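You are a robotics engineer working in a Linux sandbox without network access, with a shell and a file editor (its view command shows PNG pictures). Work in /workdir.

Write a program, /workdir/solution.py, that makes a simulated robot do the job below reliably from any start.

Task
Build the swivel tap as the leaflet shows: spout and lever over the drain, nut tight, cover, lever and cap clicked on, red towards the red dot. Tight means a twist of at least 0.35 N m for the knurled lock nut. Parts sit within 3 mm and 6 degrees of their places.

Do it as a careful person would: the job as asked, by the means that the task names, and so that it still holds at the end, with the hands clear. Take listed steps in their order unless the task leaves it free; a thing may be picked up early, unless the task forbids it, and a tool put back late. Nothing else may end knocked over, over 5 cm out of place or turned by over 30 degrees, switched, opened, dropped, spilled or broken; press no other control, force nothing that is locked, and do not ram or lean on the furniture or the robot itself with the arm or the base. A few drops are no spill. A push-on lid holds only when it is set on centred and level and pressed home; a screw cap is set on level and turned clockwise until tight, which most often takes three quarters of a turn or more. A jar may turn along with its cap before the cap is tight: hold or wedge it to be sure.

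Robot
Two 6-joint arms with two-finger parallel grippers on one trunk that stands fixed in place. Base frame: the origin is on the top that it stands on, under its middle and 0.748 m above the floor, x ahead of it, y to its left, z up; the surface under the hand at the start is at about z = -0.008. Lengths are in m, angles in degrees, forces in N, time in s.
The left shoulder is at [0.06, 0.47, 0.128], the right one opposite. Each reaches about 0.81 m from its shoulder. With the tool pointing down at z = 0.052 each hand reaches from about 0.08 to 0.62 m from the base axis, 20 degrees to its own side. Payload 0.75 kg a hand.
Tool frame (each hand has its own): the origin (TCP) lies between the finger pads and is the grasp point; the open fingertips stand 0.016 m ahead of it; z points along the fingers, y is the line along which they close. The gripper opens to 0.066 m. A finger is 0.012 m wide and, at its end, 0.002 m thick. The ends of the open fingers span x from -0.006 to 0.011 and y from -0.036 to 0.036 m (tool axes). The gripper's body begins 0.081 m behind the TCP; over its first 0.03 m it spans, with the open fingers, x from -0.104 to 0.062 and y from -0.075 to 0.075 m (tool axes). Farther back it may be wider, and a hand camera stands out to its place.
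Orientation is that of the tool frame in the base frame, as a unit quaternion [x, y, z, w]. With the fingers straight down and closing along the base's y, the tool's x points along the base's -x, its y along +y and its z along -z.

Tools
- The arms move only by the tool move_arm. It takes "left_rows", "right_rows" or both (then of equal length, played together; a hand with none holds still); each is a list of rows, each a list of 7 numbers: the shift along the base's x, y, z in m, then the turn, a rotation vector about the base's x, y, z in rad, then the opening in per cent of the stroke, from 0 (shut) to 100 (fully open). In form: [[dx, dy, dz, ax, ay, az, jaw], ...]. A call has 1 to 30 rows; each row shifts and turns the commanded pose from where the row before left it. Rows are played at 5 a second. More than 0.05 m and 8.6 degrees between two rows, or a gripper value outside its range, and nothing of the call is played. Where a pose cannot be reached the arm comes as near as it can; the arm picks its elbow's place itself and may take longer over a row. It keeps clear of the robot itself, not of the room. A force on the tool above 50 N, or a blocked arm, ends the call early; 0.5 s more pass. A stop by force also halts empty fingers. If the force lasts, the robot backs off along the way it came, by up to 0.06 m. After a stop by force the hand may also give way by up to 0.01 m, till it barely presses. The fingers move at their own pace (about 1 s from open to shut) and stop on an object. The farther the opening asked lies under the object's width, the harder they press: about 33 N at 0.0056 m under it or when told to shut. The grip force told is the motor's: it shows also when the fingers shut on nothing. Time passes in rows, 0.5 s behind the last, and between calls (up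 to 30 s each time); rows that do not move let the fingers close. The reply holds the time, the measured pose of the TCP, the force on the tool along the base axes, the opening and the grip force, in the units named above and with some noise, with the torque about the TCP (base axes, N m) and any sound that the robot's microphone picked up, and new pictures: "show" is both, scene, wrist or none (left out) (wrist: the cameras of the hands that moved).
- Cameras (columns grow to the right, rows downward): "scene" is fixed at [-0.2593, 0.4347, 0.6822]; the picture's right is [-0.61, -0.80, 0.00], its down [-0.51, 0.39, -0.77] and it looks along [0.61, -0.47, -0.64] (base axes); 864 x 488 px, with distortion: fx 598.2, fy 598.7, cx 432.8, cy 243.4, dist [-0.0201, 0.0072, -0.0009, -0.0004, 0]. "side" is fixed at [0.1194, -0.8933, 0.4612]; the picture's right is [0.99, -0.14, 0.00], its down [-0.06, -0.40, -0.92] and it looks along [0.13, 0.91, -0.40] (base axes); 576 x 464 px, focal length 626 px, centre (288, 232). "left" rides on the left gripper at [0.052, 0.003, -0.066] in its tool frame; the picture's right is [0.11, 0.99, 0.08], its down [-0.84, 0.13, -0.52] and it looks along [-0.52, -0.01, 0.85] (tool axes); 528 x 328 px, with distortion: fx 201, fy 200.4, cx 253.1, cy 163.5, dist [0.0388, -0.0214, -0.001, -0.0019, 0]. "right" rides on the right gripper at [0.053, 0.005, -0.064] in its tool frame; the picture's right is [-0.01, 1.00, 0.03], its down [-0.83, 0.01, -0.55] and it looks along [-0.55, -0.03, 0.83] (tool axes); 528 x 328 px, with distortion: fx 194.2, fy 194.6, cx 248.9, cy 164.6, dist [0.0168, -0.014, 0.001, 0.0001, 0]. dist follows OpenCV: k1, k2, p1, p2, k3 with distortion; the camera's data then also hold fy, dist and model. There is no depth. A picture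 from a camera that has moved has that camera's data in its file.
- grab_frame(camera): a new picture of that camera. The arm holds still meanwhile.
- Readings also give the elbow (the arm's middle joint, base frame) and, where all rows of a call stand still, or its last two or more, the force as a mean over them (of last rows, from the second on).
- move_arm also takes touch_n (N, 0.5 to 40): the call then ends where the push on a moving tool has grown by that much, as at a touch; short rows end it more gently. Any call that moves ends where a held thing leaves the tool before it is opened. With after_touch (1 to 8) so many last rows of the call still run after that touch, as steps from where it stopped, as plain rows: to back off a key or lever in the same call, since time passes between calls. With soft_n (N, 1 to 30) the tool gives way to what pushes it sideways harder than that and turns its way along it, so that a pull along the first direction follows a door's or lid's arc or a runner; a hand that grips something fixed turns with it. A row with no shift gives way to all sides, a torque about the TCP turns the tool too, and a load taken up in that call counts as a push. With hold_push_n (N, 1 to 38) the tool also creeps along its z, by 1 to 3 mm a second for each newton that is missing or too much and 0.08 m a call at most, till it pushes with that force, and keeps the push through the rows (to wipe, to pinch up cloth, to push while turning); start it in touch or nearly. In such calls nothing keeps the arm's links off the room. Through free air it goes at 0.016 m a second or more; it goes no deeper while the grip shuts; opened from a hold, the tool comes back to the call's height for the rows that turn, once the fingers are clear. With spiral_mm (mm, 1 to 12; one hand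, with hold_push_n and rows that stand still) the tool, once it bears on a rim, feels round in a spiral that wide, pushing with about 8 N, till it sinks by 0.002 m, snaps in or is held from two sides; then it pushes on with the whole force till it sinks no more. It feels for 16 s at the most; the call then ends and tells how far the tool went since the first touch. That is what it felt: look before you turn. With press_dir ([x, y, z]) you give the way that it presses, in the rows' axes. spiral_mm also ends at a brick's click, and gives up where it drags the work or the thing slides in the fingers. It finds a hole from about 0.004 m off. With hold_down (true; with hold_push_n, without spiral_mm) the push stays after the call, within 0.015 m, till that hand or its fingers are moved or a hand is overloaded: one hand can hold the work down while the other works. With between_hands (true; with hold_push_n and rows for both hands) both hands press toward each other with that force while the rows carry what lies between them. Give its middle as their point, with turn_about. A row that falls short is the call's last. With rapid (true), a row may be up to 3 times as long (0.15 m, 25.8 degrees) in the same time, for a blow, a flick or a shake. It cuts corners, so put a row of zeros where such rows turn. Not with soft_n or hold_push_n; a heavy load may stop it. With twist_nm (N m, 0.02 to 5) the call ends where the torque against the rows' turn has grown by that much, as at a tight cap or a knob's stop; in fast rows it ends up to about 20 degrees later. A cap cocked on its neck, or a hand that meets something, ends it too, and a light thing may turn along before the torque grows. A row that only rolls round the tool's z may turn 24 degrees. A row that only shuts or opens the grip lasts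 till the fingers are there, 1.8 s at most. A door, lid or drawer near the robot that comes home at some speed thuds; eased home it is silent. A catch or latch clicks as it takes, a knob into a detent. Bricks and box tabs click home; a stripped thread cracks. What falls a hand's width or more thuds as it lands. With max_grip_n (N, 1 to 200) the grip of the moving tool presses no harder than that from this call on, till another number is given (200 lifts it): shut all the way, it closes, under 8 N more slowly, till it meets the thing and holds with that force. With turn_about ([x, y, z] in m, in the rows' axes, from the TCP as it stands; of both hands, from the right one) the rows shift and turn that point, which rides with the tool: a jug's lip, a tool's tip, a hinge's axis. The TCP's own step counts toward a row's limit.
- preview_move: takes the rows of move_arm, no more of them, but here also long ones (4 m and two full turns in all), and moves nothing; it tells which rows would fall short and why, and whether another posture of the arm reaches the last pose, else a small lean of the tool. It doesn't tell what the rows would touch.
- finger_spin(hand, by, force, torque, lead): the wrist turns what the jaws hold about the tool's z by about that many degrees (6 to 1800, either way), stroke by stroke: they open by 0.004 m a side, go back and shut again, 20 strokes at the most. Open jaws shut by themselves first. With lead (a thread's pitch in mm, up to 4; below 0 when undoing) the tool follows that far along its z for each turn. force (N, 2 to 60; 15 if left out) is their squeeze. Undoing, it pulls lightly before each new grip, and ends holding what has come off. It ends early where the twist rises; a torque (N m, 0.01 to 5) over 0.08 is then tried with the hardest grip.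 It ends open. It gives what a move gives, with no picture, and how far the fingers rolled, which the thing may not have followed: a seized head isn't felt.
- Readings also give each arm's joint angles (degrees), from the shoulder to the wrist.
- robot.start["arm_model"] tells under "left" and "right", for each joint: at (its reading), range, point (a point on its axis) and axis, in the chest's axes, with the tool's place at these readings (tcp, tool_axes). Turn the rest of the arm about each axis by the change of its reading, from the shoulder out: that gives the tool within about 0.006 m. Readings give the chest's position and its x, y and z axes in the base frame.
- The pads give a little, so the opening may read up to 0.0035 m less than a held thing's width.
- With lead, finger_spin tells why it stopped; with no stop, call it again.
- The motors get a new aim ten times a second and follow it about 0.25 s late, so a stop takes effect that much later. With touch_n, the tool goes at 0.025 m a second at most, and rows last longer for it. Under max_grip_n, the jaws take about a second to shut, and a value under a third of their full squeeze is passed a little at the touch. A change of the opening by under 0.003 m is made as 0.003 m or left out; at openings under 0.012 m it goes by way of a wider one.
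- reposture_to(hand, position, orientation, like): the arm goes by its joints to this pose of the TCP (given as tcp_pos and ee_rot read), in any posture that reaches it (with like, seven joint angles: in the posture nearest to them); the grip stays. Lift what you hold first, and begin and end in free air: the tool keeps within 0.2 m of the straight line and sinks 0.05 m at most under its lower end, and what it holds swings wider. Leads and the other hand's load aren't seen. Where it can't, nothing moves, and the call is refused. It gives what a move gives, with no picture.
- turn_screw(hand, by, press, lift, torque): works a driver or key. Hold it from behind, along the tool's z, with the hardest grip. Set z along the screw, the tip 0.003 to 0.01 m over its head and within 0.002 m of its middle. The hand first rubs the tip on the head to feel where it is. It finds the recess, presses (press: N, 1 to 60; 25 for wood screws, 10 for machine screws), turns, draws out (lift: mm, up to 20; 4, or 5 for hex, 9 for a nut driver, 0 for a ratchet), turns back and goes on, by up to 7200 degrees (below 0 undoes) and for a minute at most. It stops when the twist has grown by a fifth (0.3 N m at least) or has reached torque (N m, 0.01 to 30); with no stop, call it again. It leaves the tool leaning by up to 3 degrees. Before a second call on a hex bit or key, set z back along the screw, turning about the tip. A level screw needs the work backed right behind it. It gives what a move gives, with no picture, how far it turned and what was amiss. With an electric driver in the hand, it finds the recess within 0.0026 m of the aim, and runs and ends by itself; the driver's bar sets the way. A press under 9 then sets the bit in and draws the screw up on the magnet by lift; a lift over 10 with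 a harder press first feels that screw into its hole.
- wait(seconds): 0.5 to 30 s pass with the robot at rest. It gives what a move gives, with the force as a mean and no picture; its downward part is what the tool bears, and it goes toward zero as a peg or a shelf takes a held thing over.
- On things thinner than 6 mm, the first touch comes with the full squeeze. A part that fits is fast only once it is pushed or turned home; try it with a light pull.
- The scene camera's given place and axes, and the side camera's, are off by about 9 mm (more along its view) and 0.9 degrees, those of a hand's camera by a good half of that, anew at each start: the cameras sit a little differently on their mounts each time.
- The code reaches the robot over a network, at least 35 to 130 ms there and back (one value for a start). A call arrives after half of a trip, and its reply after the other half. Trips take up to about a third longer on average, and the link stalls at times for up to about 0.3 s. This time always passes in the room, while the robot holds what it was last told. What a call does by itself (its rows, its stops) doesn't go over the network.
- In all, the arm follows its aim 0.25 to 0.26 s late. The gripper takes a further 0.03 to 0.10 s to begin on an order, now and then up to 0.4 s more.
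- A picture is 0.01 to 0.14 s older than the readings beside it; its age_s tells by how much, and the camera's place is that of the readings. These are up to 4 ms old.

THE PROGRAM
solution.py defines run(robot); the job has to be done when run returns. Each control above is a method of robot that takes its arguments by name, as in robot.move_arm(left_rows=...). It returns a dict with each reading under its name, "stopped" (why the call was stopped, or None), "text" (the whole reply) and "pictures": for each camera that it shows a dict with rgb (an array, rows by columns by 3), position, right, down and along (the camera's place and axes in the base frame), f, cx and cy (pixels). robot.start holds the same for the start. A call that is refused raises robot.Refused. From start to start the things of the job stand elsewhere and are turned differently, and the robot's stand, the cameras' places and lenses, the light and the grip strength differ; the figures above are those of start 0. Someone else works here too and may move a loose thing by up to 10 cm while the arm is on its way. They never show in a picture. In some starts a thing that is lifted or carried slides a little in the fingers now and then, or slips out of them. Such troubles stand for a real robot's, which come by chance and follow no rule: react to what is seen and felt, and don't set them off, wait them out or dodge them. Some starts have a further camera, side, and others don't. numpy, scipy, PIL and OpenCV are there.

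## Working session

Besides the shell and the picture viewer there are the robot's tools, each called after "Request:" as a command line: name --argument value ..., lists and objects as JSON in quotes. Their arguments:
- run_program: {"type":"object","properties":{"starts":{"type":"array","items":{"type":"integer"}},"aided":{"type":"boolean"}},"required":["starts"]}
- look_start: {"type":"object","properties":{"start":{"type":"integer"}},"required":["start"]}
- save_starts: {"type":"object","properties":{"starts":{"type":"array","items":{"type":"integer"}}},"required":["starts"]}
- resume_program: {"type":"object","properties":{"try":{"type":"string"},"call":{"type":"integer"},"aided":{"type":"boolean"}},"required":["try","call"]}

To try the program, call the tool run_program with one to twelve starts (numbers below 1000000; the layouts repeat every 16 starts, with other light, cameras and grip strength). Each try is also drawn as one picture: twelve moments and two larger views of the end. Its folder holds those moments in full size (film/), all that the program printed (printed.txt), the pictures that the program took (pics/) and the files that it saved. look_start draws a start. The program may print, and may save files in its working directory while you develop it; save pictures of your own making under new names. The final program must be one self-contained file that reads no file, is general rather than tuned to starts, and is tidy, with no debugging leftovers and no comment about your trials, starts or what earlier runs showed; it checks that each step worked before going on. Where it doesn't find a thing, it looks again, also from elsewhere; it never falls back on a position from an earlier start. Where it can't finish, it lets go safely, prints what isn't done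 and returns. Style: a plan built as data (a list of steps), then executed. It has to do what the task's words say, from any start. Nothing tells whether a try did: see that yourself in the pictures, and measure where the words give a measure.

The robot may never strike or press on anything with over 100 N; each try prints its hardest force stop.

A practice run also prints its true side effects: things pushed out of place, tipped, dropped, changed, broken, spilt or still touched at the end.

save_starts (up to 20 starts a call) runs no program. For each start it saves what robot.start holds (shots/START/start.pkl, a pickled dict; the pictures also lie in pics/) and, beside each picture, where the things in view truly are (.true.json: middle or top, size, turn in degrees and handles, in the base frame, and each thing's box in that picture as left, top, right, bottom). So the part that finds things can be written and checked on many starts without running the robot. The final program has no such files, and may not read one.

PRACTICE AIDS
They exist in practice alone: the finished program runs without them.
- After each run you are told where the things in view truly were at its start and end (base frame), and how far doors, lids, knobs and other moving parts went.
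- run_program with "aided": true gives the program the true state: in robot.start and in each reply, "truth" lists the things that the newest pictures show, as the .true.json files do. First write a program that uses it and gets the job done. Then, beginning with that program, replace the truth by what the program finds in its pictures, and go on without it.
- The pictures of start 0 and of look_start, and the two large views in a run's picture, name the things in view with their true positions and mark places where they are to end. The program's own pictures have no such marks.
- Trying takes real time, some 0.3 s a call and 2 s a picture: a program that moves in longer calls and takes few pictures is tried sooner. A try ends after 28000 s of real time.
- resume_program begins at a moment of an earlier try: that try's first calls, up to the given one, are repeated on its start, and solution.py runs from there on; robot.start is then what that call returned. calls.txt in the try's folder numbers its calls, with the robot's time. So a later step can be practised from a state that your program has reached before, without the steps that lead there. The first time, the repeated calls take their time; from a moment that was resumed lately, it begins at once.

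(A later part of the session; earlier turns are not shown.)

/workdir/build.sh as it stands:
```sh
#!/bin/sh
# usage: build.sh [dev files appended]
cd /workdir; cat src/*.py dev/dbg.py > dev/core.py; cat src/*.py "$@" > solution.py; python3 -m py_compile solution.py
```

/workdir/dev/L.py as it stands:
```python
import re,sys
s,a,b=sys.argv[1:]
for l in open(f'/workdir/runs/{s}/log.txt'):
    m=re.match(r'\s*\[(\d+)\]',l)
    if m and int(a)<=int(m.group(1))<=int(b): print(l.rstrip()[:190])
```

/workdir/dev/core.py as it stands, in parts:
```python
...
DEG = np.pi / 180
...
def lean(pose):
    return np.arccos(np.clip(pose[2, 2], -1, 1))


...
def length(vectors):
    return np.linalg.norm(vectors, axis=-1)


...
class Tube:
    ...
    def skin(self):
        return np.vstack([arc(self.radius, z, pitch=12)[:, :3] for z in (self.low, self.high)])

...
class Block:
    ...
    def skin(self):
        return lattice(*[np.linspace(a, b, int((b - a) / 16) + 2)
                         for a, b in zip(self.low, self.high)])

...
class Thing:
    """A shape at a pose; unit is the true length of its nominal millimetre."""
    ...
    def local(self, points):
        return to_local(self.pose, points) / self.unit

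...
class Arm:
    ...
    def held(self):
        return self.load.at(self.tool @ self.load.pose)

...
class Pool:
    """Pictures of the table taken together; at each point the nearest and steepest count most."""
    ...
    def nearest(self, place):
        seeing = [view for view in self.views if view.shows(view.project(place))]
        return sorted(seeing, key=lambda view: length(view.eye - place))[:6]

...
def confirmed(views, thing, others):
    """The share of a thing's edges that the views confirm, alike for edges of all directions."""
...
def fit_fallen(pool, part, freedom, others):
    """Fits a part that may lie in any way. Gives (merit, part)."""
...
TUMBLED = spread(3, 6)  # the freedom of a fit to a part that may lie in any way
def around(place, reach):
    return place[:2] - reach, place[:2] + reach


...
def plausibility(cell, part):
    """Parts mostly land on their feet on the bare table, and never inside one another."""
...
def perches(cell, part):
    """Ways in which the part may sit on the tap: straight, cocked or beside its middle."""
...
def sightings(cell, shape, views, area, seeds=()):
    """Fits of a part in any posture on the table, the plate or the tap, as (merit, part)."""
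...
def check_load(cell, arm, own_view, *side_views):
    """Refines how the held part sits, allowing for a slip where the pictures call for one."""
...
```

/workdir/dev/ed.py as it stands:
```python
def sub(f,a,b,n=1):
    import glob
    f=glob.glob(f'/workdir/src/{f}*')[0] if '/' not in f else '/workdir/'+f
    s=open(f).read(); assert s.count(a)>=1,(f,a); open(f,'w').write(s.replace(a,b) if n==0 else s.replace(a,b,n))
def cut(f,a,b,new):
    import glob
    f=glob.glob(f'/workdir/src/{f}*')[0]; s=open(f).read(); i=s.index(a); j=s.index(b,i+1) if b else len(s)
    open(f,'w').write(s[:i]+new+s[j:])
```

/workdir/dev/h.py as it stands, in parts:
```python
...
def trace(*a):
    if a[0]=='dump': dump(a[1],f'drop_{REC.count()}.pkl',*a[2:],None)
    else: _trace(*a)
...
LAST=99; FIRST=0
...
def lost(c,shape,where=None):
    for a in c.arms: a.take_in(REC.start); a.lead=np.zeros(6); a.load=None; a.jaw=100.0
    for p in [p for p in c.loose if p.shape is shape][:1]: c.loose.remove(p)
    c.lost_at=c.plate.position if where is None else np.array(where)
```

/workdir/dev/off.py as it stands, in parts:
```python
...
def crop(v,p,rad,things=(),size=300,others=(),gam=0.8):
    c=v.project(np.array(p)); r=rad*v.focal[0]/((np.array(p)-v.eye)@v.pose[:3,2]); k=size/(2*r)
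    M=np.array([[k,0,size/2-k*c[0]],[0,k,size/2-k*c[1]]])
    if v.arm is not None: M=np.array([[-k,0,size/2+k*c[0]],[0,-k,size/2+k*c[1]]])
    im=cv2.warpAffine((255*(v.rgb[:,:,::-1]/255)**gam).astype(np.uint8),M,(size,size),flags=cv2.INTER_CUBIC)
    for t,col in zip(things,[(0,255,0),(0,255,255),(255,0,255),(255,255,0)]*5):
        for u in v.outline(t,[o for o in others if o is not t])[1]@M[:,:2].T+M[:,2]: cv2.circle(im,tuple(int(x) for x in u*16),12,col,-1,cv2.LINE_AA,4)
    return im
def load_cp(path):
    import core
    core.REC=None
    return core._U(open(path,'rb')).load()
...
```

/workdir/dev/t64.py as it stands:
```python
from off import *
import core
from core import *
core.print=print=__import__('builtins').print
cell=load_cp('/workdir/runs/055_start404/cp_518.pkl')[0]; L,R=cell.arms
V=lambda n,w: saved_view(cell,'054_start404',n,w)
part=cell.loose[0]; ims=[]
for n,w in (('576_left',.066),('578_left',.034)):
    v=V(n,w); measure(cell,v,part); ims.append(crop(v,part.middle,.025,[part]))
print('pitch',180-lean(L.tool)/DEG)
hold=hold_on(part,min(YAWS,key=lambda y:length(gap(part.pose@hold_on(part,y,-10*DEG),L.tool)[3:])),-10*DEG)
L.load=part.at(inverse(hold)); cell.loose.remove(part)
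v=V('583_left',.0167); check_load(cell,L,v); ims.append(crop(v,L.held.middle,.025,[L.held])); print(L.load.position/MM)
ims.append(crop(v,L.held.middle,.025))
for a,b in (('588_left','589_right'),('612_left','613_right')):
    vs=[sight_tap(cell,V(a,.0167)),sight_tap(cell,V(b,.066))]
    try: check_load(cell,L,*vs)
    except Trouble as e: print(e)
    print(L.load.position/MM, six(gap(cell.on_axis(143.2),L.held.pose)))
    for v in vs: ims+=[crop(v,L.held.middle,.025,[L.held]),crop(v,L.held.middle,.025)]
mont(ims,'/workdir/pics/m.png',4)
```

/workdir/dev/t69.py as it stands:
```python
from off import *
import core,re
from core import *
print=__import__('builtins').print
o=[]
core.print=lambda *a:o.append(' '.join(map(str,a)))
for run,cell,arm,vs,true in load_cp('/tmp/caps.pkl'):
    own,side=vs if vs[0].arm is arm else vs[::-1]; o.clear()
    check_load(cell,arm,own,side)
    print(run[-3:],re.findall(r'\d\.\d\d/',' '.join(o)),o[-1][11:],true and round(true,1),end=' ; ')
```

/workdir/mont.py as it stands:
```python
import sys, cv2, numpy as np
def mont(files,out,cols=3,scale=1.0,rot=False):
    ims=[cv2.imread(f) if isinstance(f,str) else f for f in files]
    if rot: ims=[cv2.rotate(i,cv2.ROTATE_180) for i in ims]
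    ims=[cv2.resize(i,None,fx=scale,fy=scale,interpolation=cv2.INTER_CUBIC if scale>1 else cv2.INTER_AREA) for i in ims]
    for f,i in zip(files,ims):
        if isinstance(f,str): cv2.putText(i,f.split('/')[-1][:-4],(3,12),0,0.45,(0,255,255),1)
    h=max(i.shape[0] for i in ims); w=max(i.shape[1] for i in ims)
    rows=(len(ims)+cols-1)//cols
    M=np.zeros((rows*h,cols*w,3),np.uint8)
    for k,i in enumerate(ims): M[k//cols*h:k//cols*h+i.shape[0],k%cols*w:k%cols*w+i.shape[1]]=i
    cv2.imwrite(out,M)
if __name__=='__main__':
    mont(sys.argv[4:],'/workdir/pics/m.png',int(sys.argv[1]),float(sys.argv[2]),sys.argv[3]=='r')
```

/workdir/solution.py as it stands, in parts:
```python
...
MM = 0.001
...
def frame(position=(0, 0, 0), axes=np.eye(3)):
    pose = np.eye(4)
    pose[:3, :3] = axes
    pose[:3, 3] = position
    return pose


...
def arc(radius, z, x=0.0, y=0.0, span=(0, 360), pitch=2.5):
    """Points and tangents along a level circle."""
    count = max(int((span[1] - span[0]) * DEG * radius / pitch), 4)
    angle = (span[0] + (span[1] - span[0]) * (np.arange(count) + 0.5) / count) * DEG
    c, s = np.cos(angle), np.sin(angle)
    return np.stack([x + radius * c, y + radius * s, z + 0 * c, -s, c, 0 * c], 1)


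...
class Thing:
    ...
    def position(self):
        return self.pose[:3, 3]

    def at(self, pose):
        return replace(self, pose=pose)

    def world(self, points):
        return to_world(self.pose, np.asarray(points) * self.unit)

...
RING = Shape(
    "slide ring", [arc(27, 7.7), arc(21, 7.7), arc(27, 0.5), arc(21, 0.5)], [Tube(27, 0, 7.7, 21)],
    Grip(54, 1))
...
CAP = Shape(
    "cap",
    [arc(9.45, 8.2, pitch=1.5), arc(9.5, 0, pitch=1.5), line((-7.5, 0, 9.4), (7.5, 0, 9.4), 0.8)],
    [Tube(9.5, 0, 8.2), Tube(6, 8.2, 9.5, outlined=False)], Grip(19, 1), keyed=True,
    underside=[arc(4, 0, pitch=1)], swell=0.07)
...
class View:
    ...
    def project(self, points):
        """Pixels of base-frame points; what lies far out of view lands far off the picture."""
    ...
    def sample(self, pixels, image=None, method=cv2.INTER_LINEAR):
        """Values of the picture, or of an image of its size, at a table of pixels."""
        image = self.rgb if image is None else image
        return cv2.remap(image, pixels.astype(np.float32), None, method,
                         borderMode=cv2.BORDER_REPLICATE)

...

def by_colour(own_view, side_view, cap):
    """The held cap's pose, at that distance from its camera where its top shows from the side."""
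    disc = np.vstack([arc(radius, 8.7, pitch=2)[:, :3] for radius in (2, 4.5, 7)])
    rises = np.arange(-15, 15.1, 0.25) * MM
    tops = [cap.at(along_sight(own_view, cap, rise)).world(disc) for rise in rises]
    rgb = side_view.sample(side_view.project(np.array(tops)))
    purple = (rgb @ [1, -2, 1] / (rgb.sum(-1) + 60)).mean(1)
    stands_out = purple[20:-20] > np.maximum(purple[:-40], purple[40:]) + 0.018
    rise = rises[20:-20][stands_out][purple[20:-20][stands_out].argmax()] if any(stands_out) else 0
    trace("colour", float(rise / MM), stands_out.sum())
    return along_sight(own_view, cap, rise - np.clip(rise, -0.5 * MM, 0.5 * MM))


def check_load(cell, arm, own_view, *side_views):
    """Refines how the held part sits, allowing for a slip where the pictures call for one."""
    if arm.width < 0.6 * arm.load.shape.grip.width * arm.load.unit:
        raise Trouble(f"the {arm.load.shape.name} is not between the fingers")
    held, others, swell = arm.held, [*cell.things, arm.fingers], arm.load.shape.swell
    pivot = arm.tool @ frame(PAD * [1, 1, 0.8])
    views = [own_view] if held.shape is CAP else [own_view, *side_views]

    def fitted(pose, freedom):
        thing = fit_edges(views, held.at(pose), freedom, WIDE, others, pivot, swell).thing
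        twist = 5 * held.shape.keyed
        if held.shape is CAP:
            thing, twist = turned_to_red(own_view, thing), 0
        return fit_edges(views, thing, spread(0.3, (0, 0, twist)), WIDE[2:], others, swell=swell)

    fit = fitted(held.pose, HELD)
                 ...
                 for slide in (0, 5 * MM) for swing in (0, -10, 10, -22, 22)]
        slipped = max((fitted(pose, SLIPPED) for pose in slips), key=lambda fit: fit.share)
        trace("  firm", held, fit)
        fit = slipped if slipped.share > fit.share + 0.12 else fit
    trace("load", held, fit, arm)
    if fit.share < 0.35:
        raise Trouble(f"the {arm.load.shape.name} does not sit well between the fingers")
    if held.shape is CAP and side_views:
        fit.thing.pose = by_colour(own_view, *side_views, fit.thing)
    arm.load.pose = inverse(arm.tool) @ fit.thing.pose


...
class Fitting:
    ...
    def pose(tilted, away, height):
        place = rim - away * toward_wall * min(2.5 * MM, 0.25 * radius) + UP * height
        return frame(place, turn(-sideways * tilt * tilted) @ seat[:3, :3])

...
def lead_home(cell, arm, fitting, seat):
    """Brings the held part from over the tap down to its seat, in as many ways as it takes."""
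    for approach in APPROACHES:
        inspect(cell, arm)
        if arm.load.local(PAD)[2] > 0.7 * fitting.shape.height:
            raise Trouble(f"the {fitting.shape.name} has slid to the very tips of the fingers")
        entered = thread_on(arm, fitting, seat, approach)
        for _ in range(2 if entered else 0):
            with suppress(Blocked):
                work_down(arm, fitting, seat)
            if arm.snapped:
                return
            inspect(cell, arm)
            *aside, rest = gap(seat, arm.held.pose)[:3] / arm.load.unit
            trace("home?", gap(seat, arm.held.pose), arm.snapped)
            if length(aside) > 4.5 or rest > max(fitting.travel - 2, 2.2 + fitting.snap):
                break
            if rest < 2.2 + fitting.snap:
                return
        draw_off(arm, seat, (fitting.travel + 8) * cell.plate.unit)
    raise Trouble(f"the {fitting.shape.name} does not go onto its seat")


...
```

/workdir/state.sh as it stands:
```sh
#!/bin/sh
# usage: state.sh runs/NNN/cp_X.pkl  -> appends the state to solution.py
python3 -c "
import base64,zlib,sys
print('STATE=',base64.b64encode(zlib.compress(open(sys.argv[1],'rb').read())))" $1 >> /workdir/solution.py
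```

```bash
cd /workdir/dev && cat > t70.py <<'E'
from off import *
import core,re
from core import *
core.trace=lambda *a:None
ims=[]
for run,cell,arm,vs,true in load_cp('/tmp/caps.pkl'):
    own,side=vs if vs[0].arm is arm else vs[::-1]; h=arm.held
    check_load(cell,arm,own)
    im=crop(own,h.middle,.015,[h] + ([arm.held] if length(h.position-arm.held.position)>1e-3 else []),size=200,gam=0.7); cv2.putText(im,run[-3:],(2,12),0,.45,(0,255,255)); ims.append(im)
mont(ims,'/workdir/pics/m.png',7)
E
python3 t70.py; python3 L.py 053_start317 676 688 | grep -v " tap " | cut -c1-150;  python3 L.py 048_start308 590 600 | grep -v " tap " | cut -c1-150
```

```text
[676] down 12 0 [-1.7 1.7 11.2 | 0.1 -0.1 -0.2] l w30.8 g32 F[-2.  2. 14.] [ 0.002  -0.0022  0.    ]
[677] down 12 1 [-1.9 1.1 7.8 | 0.7 0.3 -0.1] l w30.8 g32 F[-2. 12.  9.] [ 0.0023 -0.0024  0.    ]
[678] down 12 0 [-1.8 1.0 7.7 | 0.5 0.2 0.0] l w30.8 g32 F[-3.  5. 16.] [ 0.0027 -0.0022  0.    ]
[679] down 12 1 [-1.7 0.7 5.3 | 0.8 0.3 0.0] l w30.8 g32 F[-1.  7.  8.] [ 0.003 -0.002  0.   ]
[680] down 12 0 [-1.3 0.4 5.3 | 0.2 -0.1 0.2] l w30.8 g32 F[-3. -2. 17.] [ 0.0032 -0.0018  0.    ]
[681] down 12 1 [-1.7 1.6 -9.9 | 0.9 1.2 -0.4] l w30.8 g32 F[0. 8. 2.] [ 0.0031 -0.0016  0.    ]
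[684]   own spout [0.2 -0.6 0.8 | -0.0 -0.0 -0.1] 0.42/65 lean 1.5 true-est [ 0. -2.  6.] yaw -0 tilt 1
[684]   firm spout [0.9 -0.9 1.3 | -0.0 0.0 -0.5] 0.33/155 lean 1.5 true-est [-1. -1.  5.] yaw -0 tilt 1
[684] load spout [7.8 -1.0 6.4 | -0.7 -8.7 0.1] 0.46/155 lean 7.5 true-est [-8. -1.  0.] yaw -1 tilt 1 l w30.8 g32 F[ 1.  4. -5.]
[684] home? [5.1 -0.7 -3.0 | 0.2 -7.5 -0.6] False
[688] swing spout [0.2 0.1 -0.5 | -0.0 -0.0 0.6] 0.85/72 lean 0.0  6.45e-17
[688] SEAT spout [0.2 0.7 -1.0 | -0.0 -0.0 -0.9] 0.66/219 lean 0.0 true-est [-3. -3. -2.] yaw -1 tilt 1
[590] down 4.5 1 [-1.0 -2.9 0.0 | -0.9 -0.4 -0.2] l w16.7 g31 F[-1. -0.  3.] [0. 0. 0.]
[591] down 7.5 2 [-1.2 -2.7 -2.5 | -0.7 -0.2 -0.2] l w16.7 g31 F[  9. -11.  10.] [0.     0.0013 0.    ]
[594]   own cap [0.3 -0.6 -0.7 | 0.0 -0.0 0.0] 1.00/35 lean 1.1 true-est [1. 7. 4.] yaw -0 tilt 1
[594] load cap [0.2 -0.4 -0.4 | 0.0 0.0 0.3] 0.65/75 lean 1.1 true-est [1. 7. 4.] yaw -1 tilt 1 l w16.7 g31 F[ 4. -4.  4.]
[594] home? [-0.5 -4.3 -2.8 | -1.0 -0.4 0.0] False
[598] swing spout [-0.3 -0.3 -3.7 | -0.0 -0.0 -1.2] 0.93/80 lean 0.0  0.892
[598] SEAT cap [0.8 -1.3 -0.1 | 0.0 -0.0 0.9] 0.76/165 lean 0.0 true-est [0. 4. 1.] yaw 0 tilt 0
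```

View /workdir/pics/m.png

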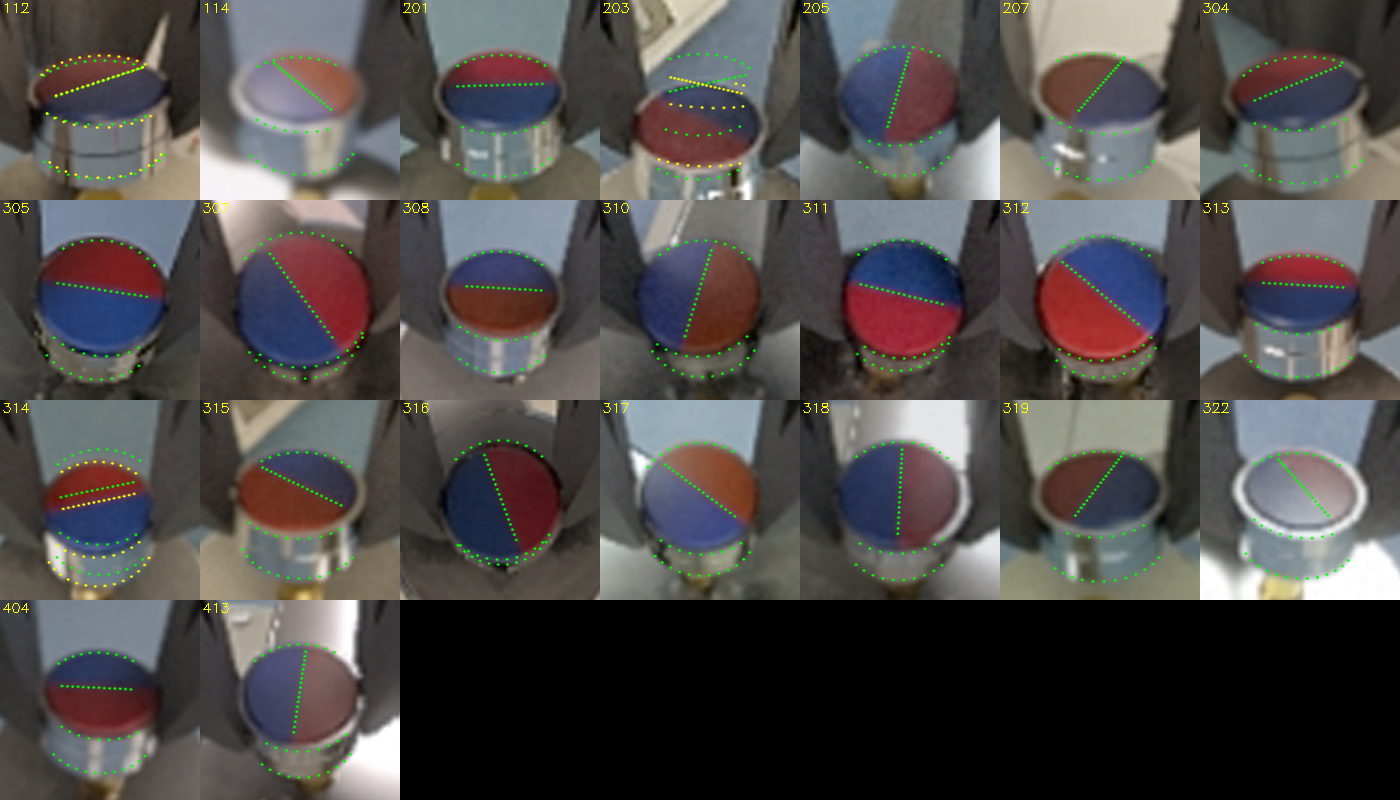

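```bash
cd /workdir/dev && cat > e4.py <<'E'
from ed import *
cut('75','def by_colour(','def check_load','''def by_colour(view, cap, way, play):
    """The cap, moved that way until its red and blue top is where the view shows it.

    It stays where the view shows no such top, or shows it within play.
    """
    disc = cap.world(np.vstack([arc(radius, 8.7, pitch=2)[:, :3] for radius in (2, 4.5, 7)]))
    shifts = np.arange(-64, 65) * 0.25 * MM
    rgb = view.sample(view.project(disc + np.outer(shifts, way / length(way))[:, None]))
    purple = (rgb @ [1, -2, 1] / (rgb.sum(-1) + 60)).mean(1)
    peaks = 24 + np.flatnonzero(purple[24:-24] > np.maximum(purple[:-48], purple[48:]) + 0.018)
    shift = shifts[peaks[purple[peaks].argmax()]] if len(peaks) else 0
    trace("colour", float(shift / MM), len(peaks))
    return cap.at(frame(way / length(way) * shift * (abs(shift) > play)) @ cap.pose)


''')
sub('75','''    views = [own_view] if held.shape is CAP else [own_view, *side_views]
''','''    views = [own_view, *side_views]
    if held.shape is CAP:
        views, held = [own_view], by_colour(own_view, held, own_view.pose[:3, 1], 2 * MM)
''')
sub('75','''        fit.thing.pose = by_colour(own_view, *side_views, fit.thing)
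''','''        fit.thing = by_colour(*side_views, fit.thing, fit.thing.middle - own_view.eye, 0.9 * MM)
''')
sub('80','''            if length(aside) > 4.5 or rest > max(fitting.travel - 2, 2.2 + fitting.snap):
                break
            if rest < 2.2 + fitting.snap:
                return
''','''            beside = length(aside) > abs(fitting.radius)
            if rest < 2.2 + fitting.snap and not beside:
                return
            if rest > fitting.travel - 2 or beside:
                break
''')
E
PYTHONPATH=. python3 e4.py; cd ..; ./build.sh dev/dbg.py dev/h.py; cd dev; python3 t64.py | tail -16 | grep -v " tap \| own "; sed -i "s/o\[-1\]\[11:\]/o[0][11:],'|',o[-1][11:]/" t69.py; python3 t69.py; cd ..;  ./state.sh runs/055_start413/cp_175.pkl; cat >> solution.py <<'E'
def after(c): lost(c,RING)
ATTEMPTS=3; LAST=4
E
```

```text
[ 3.3197 -0.2958 18.3319]
[0] colour -1.5 22
[0] load cap [0.0 0.1 -0.3 | 0.0 -0.0 0.4] 0.77/44 lean 0.6  l w16.7 g0 F[ 3. -5.  1.]
[0] colour -4.25 19
[ 5.8215  0.0426 15.0758] [3.8 7.6 21.9 | 0.1 0.6 0.6]
[0] colour -4 21
[0]   firm cap [0.8 -0.7 3.5 | 0.0 -0.1 4.7] 0.55/44 lean 0.9 
[0] load cap [0.8 -0.7 3.5 | 0.0 -0.1 4.7] 0.55/44 lean 0.9  l w16.7 g0 F[ 3. -5.  1.]
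[0] colour -0.5 16
[ 7.89    0.8191 14.0744] [4.1 11.5 3.1 | 0.9 0.3 5.1]
112 ['0.53/', '0.56/', '0.76/'] 1 21 | -2 18 0.7 ; 114 ['0.90/', '0.90/'] 0.5 18 | -2.25 19 2.5 ; 201 ['0.89/', '0.89/'] 0.75 22 | -3.25 22 1.4 ; 203 ['0.53/', '0.83/', '0.83/'] -5.75 21 | -4.75 20 None ; 205 ['0.91/', '0.91/'] -1 20 | -1.75 17 None ; 207 ['0.66/', '0.88/'] -0.75 18 | -0.5 7 -0.4 ; 304 ['0.71/', '0.72/'] 0.75 22 | 1 16 None ; 305 ['0.91/', '0.91/'] 1 21 | -4.25 15 None ; 307 ['0.72/', '0.69/'] -0.5 20 | -1 21 None ; 308 ['0.87/', '0.87/'] -0.25 20 | 0 21 None ; 310 ['0.83/', '0.83/'] -0.25 20 | 0.5 20 1.4 ; 311 ['0.87/', '0.87/'] -2.25 21 | 2.25 22 0.4 ; 312 ['0.86/', '0.88/'] -2.5 21 | 2.75 22 0.1 ; 313 ['0.89/', '0.89/'] 0.75 22 | -2.75 23 0.4 ; 314 ['0.96/', '0.96/'] -1.5 22 | -0.75 21 -2.1 ; 315 ['0.81/', '0.81/'] -0.5 20 | -1.75 20 1.3 ; 316 ['0.83/', '0.83/'] -1 20 | 0 0 1.4 ; 317 ['0.90/', '0.90/'] -0.5 19 | 0 21 0.4 ; 318 ['0.90/', '0.90/'] -0.5 18 | 0 0 0.4 ; 319 ['0.90/', '0.92/'] 0 20 | 0 0 -106.9 ; 322 ['0.66/', '0.94/'] 2.75 4 | -3.75 21 1.5 ; 404 ['0.91/', '0.91/'] -1.5 22 | -2 20 1.8 ; 413 ['0.87/', '0.87/'] -0.5 17 | -0.25 18 -0.7 ; 
```

Request:
resume_program --try "054_start413" --call 203 --aided true

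```text
start 413: the program ran to its end; ended at 1466 s after 297 calls; force stops 0; side effects: none; picture: runs/057_start413/film.png
truly, at the start (base frame, m): slide ring middle [0.18, 0.024, -0.004], turned 6.0 degrees; chrome spout middle [0.338, 0.231, 0.012], turned 177.0 degrees; slide ring middle [0.17, 0.187, -0.004], turned -39.0 degrees; tap cartridge middle [0.206, -0.499, 0.022], turned -99.0 degrees; knurled lock nut middle [0.441, -0.067, 0.0], turned -15.0 degrees; dome cover middle [0.022, -0.266, 0.004], turned -49.0 degrees; tap lever middle [0.342, -0.256, 0.006], turned -160.0 degrees; index cap middle [0.187, -0.294, -0.003], turned 104.0 degrees; leaflet middle [0.6, -0.111, 0.123], turned -96.0 degrees; plumbing toolbox lid middle [0.576, 0.373, 0.148], turned to -0.0 degrees (shut 0.0, open 105.0); plumbing toolbox middle [0.577, 0.373, 0.05], turned -107.0 degrees
truly, at the end (base frame, m): slide ring middle [0.324, -0.093, 0.041], turned 95.0 degrees; chrome spout middle [0.271, -0.091, 0.063], turned -92.0 degrees; slide ring middle [0.322, -0.091, 0.1], turned -131.0 degrees; tap cartridge middle [0.206, -0.499, 0.022], turned -99.0 degrees; knurled lock nut middle [0.441, -0.067, 0.0], turned -15.0 degrees; dome cover middle [0.022, -0.266, 0.004], turned -49.0 degrees; tap lever middle [0.342, -0.256, 0.006], turned -160.0 degrees; index cap middle [0.187, -0.294, -0.003], turned 104.0 degrees; plumbing toolbox lid middle [0.576, 0.373, 0.148], turned to -0.0 degrees (shut 0.0, open 105.0); plumbing toolbox middle [0.577, 0.373, 0.05], turned -107.0 degrees; leaflet middle [0.6, -0.111, 0.123], turned -96.0 degrees
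truly, parts that move: plumbing toolbox lid turns from 0 (shut) to 105 (open) degrees: -0 at the start, -0 to -0 on the way, -0 at the end
TROUBLE 283 the slide ring is not to be seen on the table
TROUBLE 372 the slide ring is not to be seen on the table
TROUBLE 462 no hand can stand the slide ring up from where it lies
GAVE UP slide the second ring on
calls 471 t 636
   TRUE ring z35.0, spout z39.1 a-0 t2, ring z81.8 t26
```

```bash
cd /workdir/dev && PYTHONPATH=. python3 -c "
from ed import *
sub('75','own_view.pose[:3, 1], 2 * MM)','own_view.pose[:3, 1], 3.2 * MM)')"; cd ..; ./build.sh dev/dbg.py dev/h.py; cd dev; cut -c1-130 ../runs/057_start413/log.txt | head -4; cat > t71.py <<'E'
from off import *
import core,sys
from core import *
print=__import__('builtins').print
cell,(shape,_,mid,close,_),*_=load_cp(sys.argv[1])
S=sightings(cell,shape,close,around(mid,0.08),[])
for m,p in S[:6]: print(round(m,3),cell.plate.local(p.position).round(1),round(lean(p.pose)/DEG),round(plausibility(cell,p),2))
pool=Pool(close); part=Thing(shape,frame(),cell.plate.unit)
F=sorted([fit_fallen(pool,s,TUMBLED,cell.things) for s in perches(cell,part)],key=lambda e:-e[0])
for m,p in F[:6]: print(' perch',round(m,3),cell.plate.local(p.position).round(1),round(lean(p.pose)/DEG),round(plausibility(cell,p),2),round(confirmed(close,p,cell.things),2),len(pool.nearest(p.middle)))
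r=length(part.skin()-part.middle).max()*1.3+.012
mont([crop(v,mid,r,[F[0][1]],others=cell.things) for v in close]+[crop(v,mid,r) for v in close],'/workdir/pics/m.png',len(close))
E
python3 t71.py $(ls ../runs/057_start413/drop_* | head -1); grep -n "def nearest" -A12 ../src/57_finding.py;  grep -n "def tint_match" -A14 ../src/57_finding.py; grep -n "^def pooled" -A14 ../src/57_finding.py;  grep -n "def tints_at" -B14 -A8 ../src/57_finding.py
```

```text
checkpoint 175 3
[181] guess 0.35 [ 0.327  -0.0906  0.0971] 0
[192] close 0.212 [ 0.3258 -0.0898  0.0966] 26.4 true-est [ -4.  -1. -14.] yaw -0 tilt 26
[192] guess 0.266 [ 0.3524 -0.2121  0.0269] 90.5
0.212 [-1.2  0.8 95.7] 26 0.83
0.211 [-1.2  0.7 95.7] 26 0.83
0.202 [ -0.6  -1.4 101.9] 13 0.9
0.198 [-0.4  0.8 93. ] 22 0.84
0.187 [-0.6  0.6 93. ] 21 0.85
0.175 [-2.3  1.8 95.4] 12 0.9
 perch 0.256 [-1.2  0.8 95.7] 26 0.83 0.82 4
 perch 0.256 [-1.2  0.7 95.7] 26 0.83 0.82 4
 perch 0.235 [-0.4  0.8 93. ] 22 0.84 0.68 3
 perch 0.225 [ -0.6  -1.4 101.9] 13 0.9 0.4 4
 perch 0.221 [-0.6  0.6 93. ] 21 0.85 0.67 3
 perch 0.217 [-8.5  7.3 95.1] 6 0.0 0.24 2
77:    def nearest(self, place):
78-        seeing = [view for view in self.views if view.shows(view.project(place))]
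79-        return sorted(seeing, key=lambda view: length(view.eye - place))[:6]
80-
81-    def tint_match(self, views, part, turns):
82-        """For each turn of the part, how well the tints agree with its look."""
83-        matches = []
84-        for patch, wanted in LOOKS[part.shape].patches:
85-            tints = pooled(views, part.world(patch[:, :3] @ turns), self.tints_at)
86-            matches.append(likeness(tints, wanted).mean(1))
87-        return np.exp(np.log(matches).mean(0))
88-
89-    def edge_match(self, views, part, turns):
81:    def tint_match(self, views, part, turns):
82-        """For each turn of the part, how well the tints agree with its look."""
83-        matches = []
84-        for patch, wanted in LOOKS[part.shape].patches:
85-            tints = pooled(views, part.world(patch[:, :3] @ turns), self.tints_at)
86-            matches.append(likeness(tints, wanted).mean(1))
87-        return np.exp(np.log(matches).mean(0))
88-
89-    def edge_match(self, views, part, turns):
90-        """For each turn of the part, how well the pictures' edges run along its own."""
91-        edges = np.vstack(part.shape.edges)
92-        onward = part.world((edges[:, :3] + 0.1 * edges[:, 3:]) @ turns)
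93-
94-        def agreement(view, pixels):
95-            along = view.project(onward) - pixels
53:def pooled(views, points, read):
54-    """The mean of what is read from each view at a table of points."""
55-    total, weights = 0, 0.3
56-    for view in views:
57-        pixels = view.project(points)
58-        nearness = (view.eye - points)[..., 2].clip(0) / length(view.eye - points) ** 3
59-        weight = np.float32(view.shows(pixels) * nearness)[..., None]
60-        total, weights = total + weight * read(view, pixels), weights + weight
61-    return total / weights
62-
63-
64-class Pool:
65-    """Pictures of the table taken together; at each point the nearest and steepest count most."""
66-
67-    def __init__(self, views):
60-        total, weights = total + weight * read(view, pixels), weights + weight
61-    return total / weights
62-
63-
64-class Pool:
65-    """Pictures of the table taken together; at each point the nearest and steepest count most."""
66-
67-    def __init__(self, views):
68-        self.views, self.tints = views, {}
69-        self.fields = {view: edge_field(view.rgb) for view in views}
70-        for view in views:
71-            tints = np.log(view.rgb + 10) @ TINT_AXES.T
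72-            self.tints[view] = tints - np.median(tints[table_pixels(view) * view.mask > 0], 0)
73-
74:    def tints_at(self, view, pixels):
75-        return view.sample(pixels, self.tints[view])
76-
77-    def nearest(self, place):
78-        seeing = [view for view in self.views if view.shows(view.project(place))]
79-        return sorted(seeing, key=lambda view: length(view.eye - place))[:6]
80-
81-    def tint_match(self, views, part, turns):
82-        """For each turn of the part, how well the tints agree with its look."""
```

View /workdir/pics/m.png

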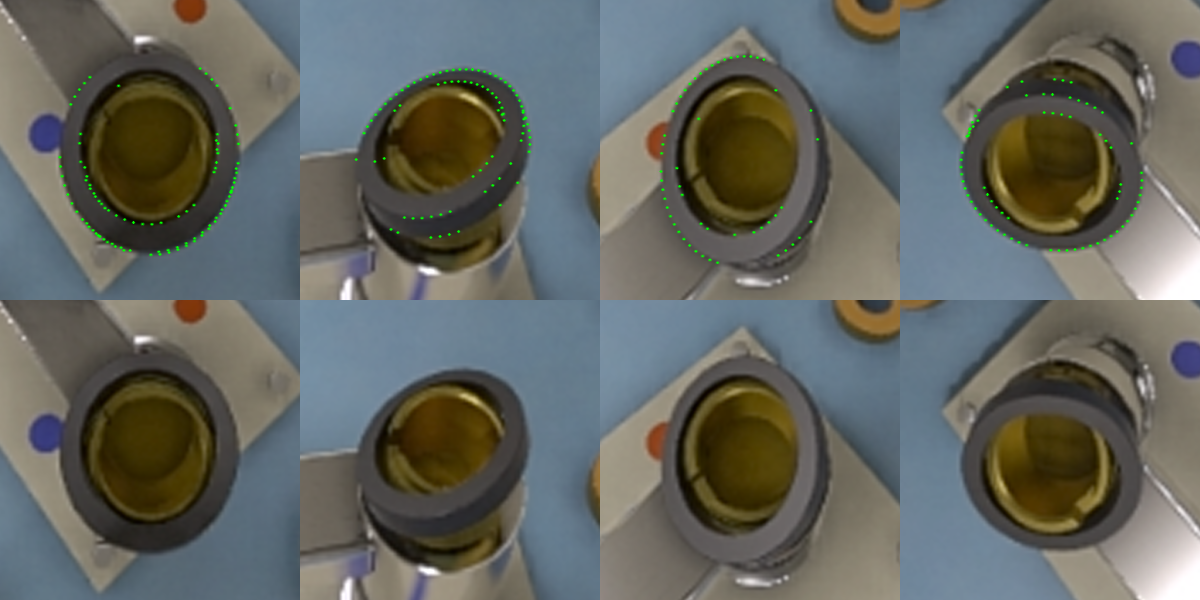

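```bash
cd /workdir/dev && PYTHONPATH=. python3 -c "
from ed import *
sub('58','    if lean(part.pose) < 45 * DEG:','    if lean(part.pose) < 45 * DEG and (part.position[2] < 30 * MM or part.shape is CAP):')"; grep -n "^LOOKS" -A26 ../src/57_finding.py | grep -A3 "CAP"; cd ..; ./build.sh dev/dbg.py dev/h.py; cd dev; python3 t71.py $(ls ../runs/057_start413/drop_* | head -1) | head -4; cd ..;  ./state.sh runs/055_start413/cp_175.pkl; cat >> solution.py <<'E'
def after(c): lost(c,RING)
ATTEMPTS=2; LAST=4
E
```

```text
29-    CAP: Look(8.2, [9.45], [(arc(3, 9, 0, 5), RED), (arc(3, 9, 0, -5), BLUE)]),
30-}
31-
32-
0.436 [-1.2  0.7 95.7] 26 0.83
0.436 [-1.2  0.8 95.7] 26 0.83
0.405 [-2.3  1.8 95.4] 12 0.9
0.386 [-0.4  0.8 93. ] 22 0.84
```

Request:
resume_program --try "054_start413" --call 203 --aided true

```text
start 413: the program ran to its end; ended at 690 s after 94 calls; force stops 0; side effects: none; picture: runs/058_start413/film.png
truly, at the start (base frame, m): slide ring middle [0.18, 0.024, -0.004], turned 6.0 degrees; chrome spout middle [0.338, 0.231, 0.012], turned 177.0 degrees; slide ring middle [0.17, 0.187, -0.004], turned -39.0 degrees; tap cartridge middle [0.206, -0.499, 0.022], turned -99.0 degrees; knurled lock nut middle [0.441, -0.067, 0.0], turned -15.0 degrees; dome cover middle [0.022, -0.266, 0.004], turned -49.0 degrees; tap lever middle [0.342, -0.256, 0.006], turned -160.0 degrees; index cap middle [0.187, -0.294, -0.003], turned 104.0 degrees; leaflet middle [0.6, -0.111, 0.123], turned -96.0 degrees; plumbing toolbox lid middle [0.576, 0.373, 0.148], turned to -0.0 degrees (shut 0.0, open 105.0); plumbing toolbox middle [0.577, 0.373, 0.05], turned -107.0 degrees
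truly, at the end (base frame, m): slide ring middle [0.324, -0.093, 0.041], turned 95.0 degrees; chrome spout middle [0.271, -0.091, 0.063], turned -92.0 degrees; slide ring middle [0.324, -0.093, 0.088], turned 59.0 degrees; tap cartridge middle [0.206, -0.499, 0.022], turned -99.0 degrees; knurled lock nut middle [0.441, -0.067, 0.0], turned -15.0 degrees; dome cover middle [0.022, -0.266, 0.004], turned -49.0 degrees; tap lever middle [0.342, -0.256, 0.006], turned -160.0 degrees; index cap middle [0.187, -0.294, -0.003], turned 104.0 degrees; leaflet middle [0.6, -0.111, 0.123], turned -96.0 degrees; plumbing toolbox lid middle [0.576, 0.373, 0.148], turned to -0.0 degrees (shut 0.0, open 105.0)
truly, parts that move: plumbing toolbox lid turns from 0 (shut) to 105 (open) degrees: -0 at the start, -0 to -0 on the way, -0 at the end
calls 268 t 164
   TRUE ring z35.0, spout z39.1 a-0 t2, ring z81.8 t2
```

```bash
cd /workdir && grep -v " tap \|  own" runs/058_start413/log.txt | cut -c1-135 | head -60; ./build.sh dev/dbg.py dev/h.py; ./state.sh runs/055_start404/cp_518.pkl; cat >> solution.py <<'E'
def after(c): lost(c,CAP)
ATTEMPTS=2
E
```

```text
checkpoint 175 3
[181] guess 0.457 [ 0.3235 -0.0899  0.0982] 25.3
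[192] close 0.426 [ 0.3259 -0.0898  0.0966] 26.6 true-est [ -4.  -1. -14.] yaw -0 tilt 26
[192] RIGHT slide ring right -2.39 26.6 2.13 21 4
[194] measure slide ring [-0.3 0.2 0.9 | 0.5 0.4 3.4] 0.73/170 lean 26.0 true-est [ -4.  -1. -15.] yaw -0 tilt 26
[196] measure slide ring [-0.1 0.2 0.9 | 0.5 0.6 2.5] 0.67/169 lean 25.2 true-est [ -4.  -1. -15.] yaw -0 tilt 26
[201] closed [0.2 -0.2 0.6 | 0.1 -0.1 0.0] r w50.7 g33 F[-0.  0. -0.]
[205] load slide ring [-0.1 -0.2 0.4 | -0.0 0.0 -0.0] 0.76/150 lean 3.9 true-est [-6. -2. -3.] yaw -0 tilt 4 r w50.4 g33 F[ 1.  1. -1.]
[209] roll [0.0 0.3 0.3 | -0.1 -0.0 -0.5] r w51.0 g11 F[-8. -1. 14.] true-est [-6. -1. -4.] yaw -0 tilt 4
[210] roll [-0.0 0.3 0.6 | -0.1 -0.1 -0.4] r w51.0 g12 F[-8. -1. 16.] true-est [-6. -1. -4.] yaw -0 tilt 5
[211] roll [-0.1 0.3 0.9 | -0.1 -0.1 -0.4] r w51.0 g12 F[-8. -1. 18.] true-est [-6. -1. -4.] yaw -0 tilt 5
[212] roll [-0.2 0.3 1.3 | -0.1 -0.1 -0.4] r w51.0 g12 F[-9. -2. 17.] true-est [-6. -1. -4.] yaw -0 tilt 5
[213] roll [-0.2 0.2 1.7 | -0.1 -0.1 -0.4] r w51.0 g11 F[-9. -1. 18.] true-est [-6. -1. -4.] yaw -0 tilt 5
[222] guess 0.798 [ 0.3009 -0.3883 -0.0032] 0.345
[230] close 0.788 [ 0.301  -0.3884 -0.007 ] 0.274 true-est [-5. -2. -1.] yaw -0 tilt 0
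[230] == slide ring right 0.772 True 0
[232] measure slide ring [0.1 0.2 0.7 | 0.0 -0.0 -0.0] 0.89/182 lean 0.0 true-est [-5. -2. -1.] yaw -0 tilt 0
[234] measure slide ring [-0.0 -0.1 0.7 | 0.0 0.0 0.0] 0.91/182 lean 0.0 true-est [-5. -2. -1.] yaw -0 tilt 0
[236] feel [1.2 0.3 0.4 | 0.0 -0.2 0.2] r w66.1 g0 F[-1. -1.  7.]
[237] feel [1.3 0.3 0.4 | 0.0 -0.2 0.2] r w66.1 g0 F[-4.  0. 16.]
[237] felt slide ring 0.342
[241] closed [-0.4 -0.3 -0.0 | -0.3 0.2 -0.1] r w51.8 g33 F[-2. -0.  0.]
[243] load slide ring [-0.7 -0.4 0.3 | -0.0 0.0 0.0] 0.91/163 lean 0.2 true-est [-6. -2. -2.] yaw -0 tilt 0 r w51.8 g33 F[-4. -1.  0.]
[245] posts 16 0.3
[249] load slide ring [0.2 0.0 0.0 | -0.0 0.0 0.0] 0.85/243 lean 0.2 true-est [-3. -2. -1.] yaw -0 tilt 0 r w51.8 g33 F[1. 1. 0.]
[251] over [-1.3 -2.5 4.9 | 6.3 -4.6 0.0] r w51.8 g33 F[ 1.  0. -0.]
[252] touch [-2.3 -3.3 -1.0 | 6.3 -4.5 0.0] r w51.8 g33 F[-2. -3.  1.]
[253] slid [0.6 1.8 -1.6 | 6.7 -4.6 -0.1] r w51.8 g33 F[-6. -9.  0.]
[254] level [0.7 2.0 -5.9 | 0.1 -0.2 -0.1] r w51.8 g33 F[-5. -9. -4.]
[255] in [-0.9 -0.6 -7.8 | -0.5 0.2 -0.0] r w51.8 g33 F[1. 2. 1.]
[256] down 1.5 0 [-0.6 0.0 6.9 | 0.0 -0.2 -0.1] r w51.8 g33 F[ 2.  3. 10.] [0. 0. 0.]
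[257] down 2.25 0 [-0.5 0.3 6.6 | 0.0 -0.2 -0.1] r w51.8 g33 F[-1. -1.  8.] [0. 0. 0.]
[258] down 5.25 1 [-0.1 -0.6 2.9 | -0.2 -0.2 -0.1] r w51.8 g33 F[ 0. -0. -1.] [0. 0. 0.]
[259] down 5 0 [-0.1 -0.5 -0.3 | -0.1 0.1 0.0] r w51.8 g33 F[3. 2. 9.] [0. 0. 0.]
[260] down 5 0 [-0.1 -0.4 -0.4 | -0.1 -0.0 0.0] r w51.8 g33 F[2. 3. 6.] [0. 0. 0.]
[263] load slide ring [-0.1 0.1 0.7 | -0.0 -0.1 0.0] 0.65/153 lean 0.0 true-est [-2. -2. -3.] yaw -0 tilt 1 r w51.8 g33 F[-0. -1. -1.]
[263] home? [-0.7 -0.7 0.5 | -0.0 -0.0 0.0] False
[267] swing spout [0.5 -0.2 -2.1 | 0.0 -0.0 0.1] 0.73/102 lean 0.0  -0.338
[267] SEAT slide ring [-0.5 -0.4 0.3 | 0.0 -0.0 0.0] 0.72/248 lean 0.0 true-est [-3. -2. -2.] yaw -0 tilt 2
DONE slide the second ring on 267 163
   TRUE ring z35.0, spout z39.1 a-0 t2, ring z81.8 t2
calls 268 t 164
   TRUE ring z35.0, spout z39.1 a-0 t2, ring z81.8 t2
```

Request:
resume_program --try "054_start404" --call 565 --aided true

```text
start 404: the program ran to its end; ended at 1286 s after 63 calls; force stops 0; side effects: none; picture: runs/059_start404/film.png
truly, at the start (base frame, m): slide ring middle [0.157, -0.034, 0.001], turned 33.0 degrees; chrome spout middle [0.234, 0.309, 0.016], turned 168.0 degrees; slide ring middle [0.319, 0.325, 0.001], turned 128.0 degrees; tap cartridge middle [0.478, 0.081, 0.025], turned 133.0 degrees; knurled lock nut middle [0.375, -0.282, 0.004], turned -115.0 degrees; dome cover middle [0.322, -0.098, 0.008], turned -18.0 degrees; tap lever middle [0.402, 0.156, 0.01], turned -36.0 degrees; index cap middle [0.139, -0.089, 0.001], turned -19.0 degrees; leaflet middle [0.658, -0.009, 0.138], turned -92.0 degrees; plumbing toolbox lid middle [0.699, 0.439, 0.16], turned to -0.0 degrees (shut 0.0, open 105.0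)
truly, at the end (base frame, m): slide ring middle [0.404, 0.043, 0.088], turned -124.0 degrees; chrome spout middle [0.353, 0.048, 0.065], turned -95.0 degrees; slide ring middle [0.403, 0.044, 0.043], turned -124.0 degrees; tap cartridge middle [0.402, 0.044, 0.102], turned -97.0 degrees; knurled lock nut middle [0.403, 0.044, 0.103], turned -19.0 degrees; dome cover middle [0.403, 0.044, 0.103], turned 7.0 degrees; tap lever middle [0.374, 0.046, 0.13], turned -96.0 degrees; index cap middle [0.407, 0.052, 0.146], turned -94.0 degrees
truly, parts that move: plumbing toolbox lid turns from 0 (shut) to 105 (open) degrees: -0 at the start, -0 to -0 on the way, -0 at the end
TROUBLE 563 the fingers do not get down beside the cap
TROUBLE 572 the cap is not where it was seen
GAVE UP set the cap on, red towards the red dot
calls 580 t 104
   TRUE ring z34.2, spout z40.6 a0 t1, cartridge z71.7 a-2, ring z82.5, cover z91.0, nut z95.3, lever z117.9 a-1, cap z140.4 a1 t19
```

```bash
cd /workdir && grep -v " tap \|  own" runs/059_start404/log.txt | cut -c1-135 | head -30; cd dev; python3 t71.py $(ls ../runs/059_start404/drop_* | head -1)
```

```text
checkpoint 518 12
[525] guess 0.355 [0.4063 0.0517 0.15  ] 19.1
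[533] close 0.204 [0.4095 0.0512 0.1417] 3.12 true-est [-2.  1. -4.] yaw 1 tilt 19
[533] guess 0.231 [ 0.5549 -0.1617  0.0053] 64.4
[544] close 0.33 [ 0.5475 -0.1353  0.0085] 70.7 true-est [-140.  187.  130.] yaw -89 tilt 19
[544] guess 0.23 [0.5547 0.1452 0.0108] 128
[551] close 0.33 [ 0.5475 -0.1353  0.0085] 70.7 true-est [-140.  187.  130.] yaw -89 tilt 19
[551] RIGHT cap right 31.2 70.7 39.8 42 68
[556] measure cap [1.7 -1.1 -1.1 | -0.0 0.7 2.1] 0.43/75 lean 71.4 true-est [-142.  188.  135.] yaw -91 tilt 19
[558] measure cap [0.9 -1.7 -1.5 | 0.1 1.1 -1.3] 0.51/74 lean 72.5 true-est [-143.  190.  135.] yaw -90 tilt 19
TROUBLE 563 the fingers do not get down beside the cap
[569] RIGHT cap right 62.1 72.5 47.9 44 76
[572] measure cap [5.9 -0.2 0.2 | -0.0 0.0 1.3] 0.28/89 lean 72.6 true-est [-148.  190.  133.] yaw -92 tilt 19
TROUBLE 572 the cap is not where it was seen
GAVE UP set the cap on, red towards the red dot
calls 580 t 104
   TRUE ring z34.2, spout z40.6 a0 t1, cartridge z71.7 a-2, ring z82.5, cover z91.0, nut z95.3, lever z117.9 a-1, cap z140.4 a1 t19
0.204 [  6.4  10.4 144.4] 3 0.92
0.176 [40.9 59.6  3. ] 160 0.62
0.157 [41.5 62.4 -8.3] 15 0.68
0.152 [40.3 60.1  7. ] 154 0.57
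0.141 [38.3 62.   3.7] 159 0.61
0.141 [-4.1 22.1 10.1] 163 0.65
 perch 0.223 [  6.4  10.4 144.4] 3 0.92 0.44 1
 perch 0.157 [  6.5   8.6 142.3] 18 0.86 0.36 1
 perch 0.136 [  5.3   2.5 142.9] 19 0.86 0.42 1
 perch 0.13 [  8.3  12.1 137.6] 3 0.92 0.23 0
 perch 0.127 [  9.9   1.2 138.9] 10 0.91 0.29 1
 perch 0.115 [ 13.2   3.3 143.1] 3 0.92 0.22 2
```

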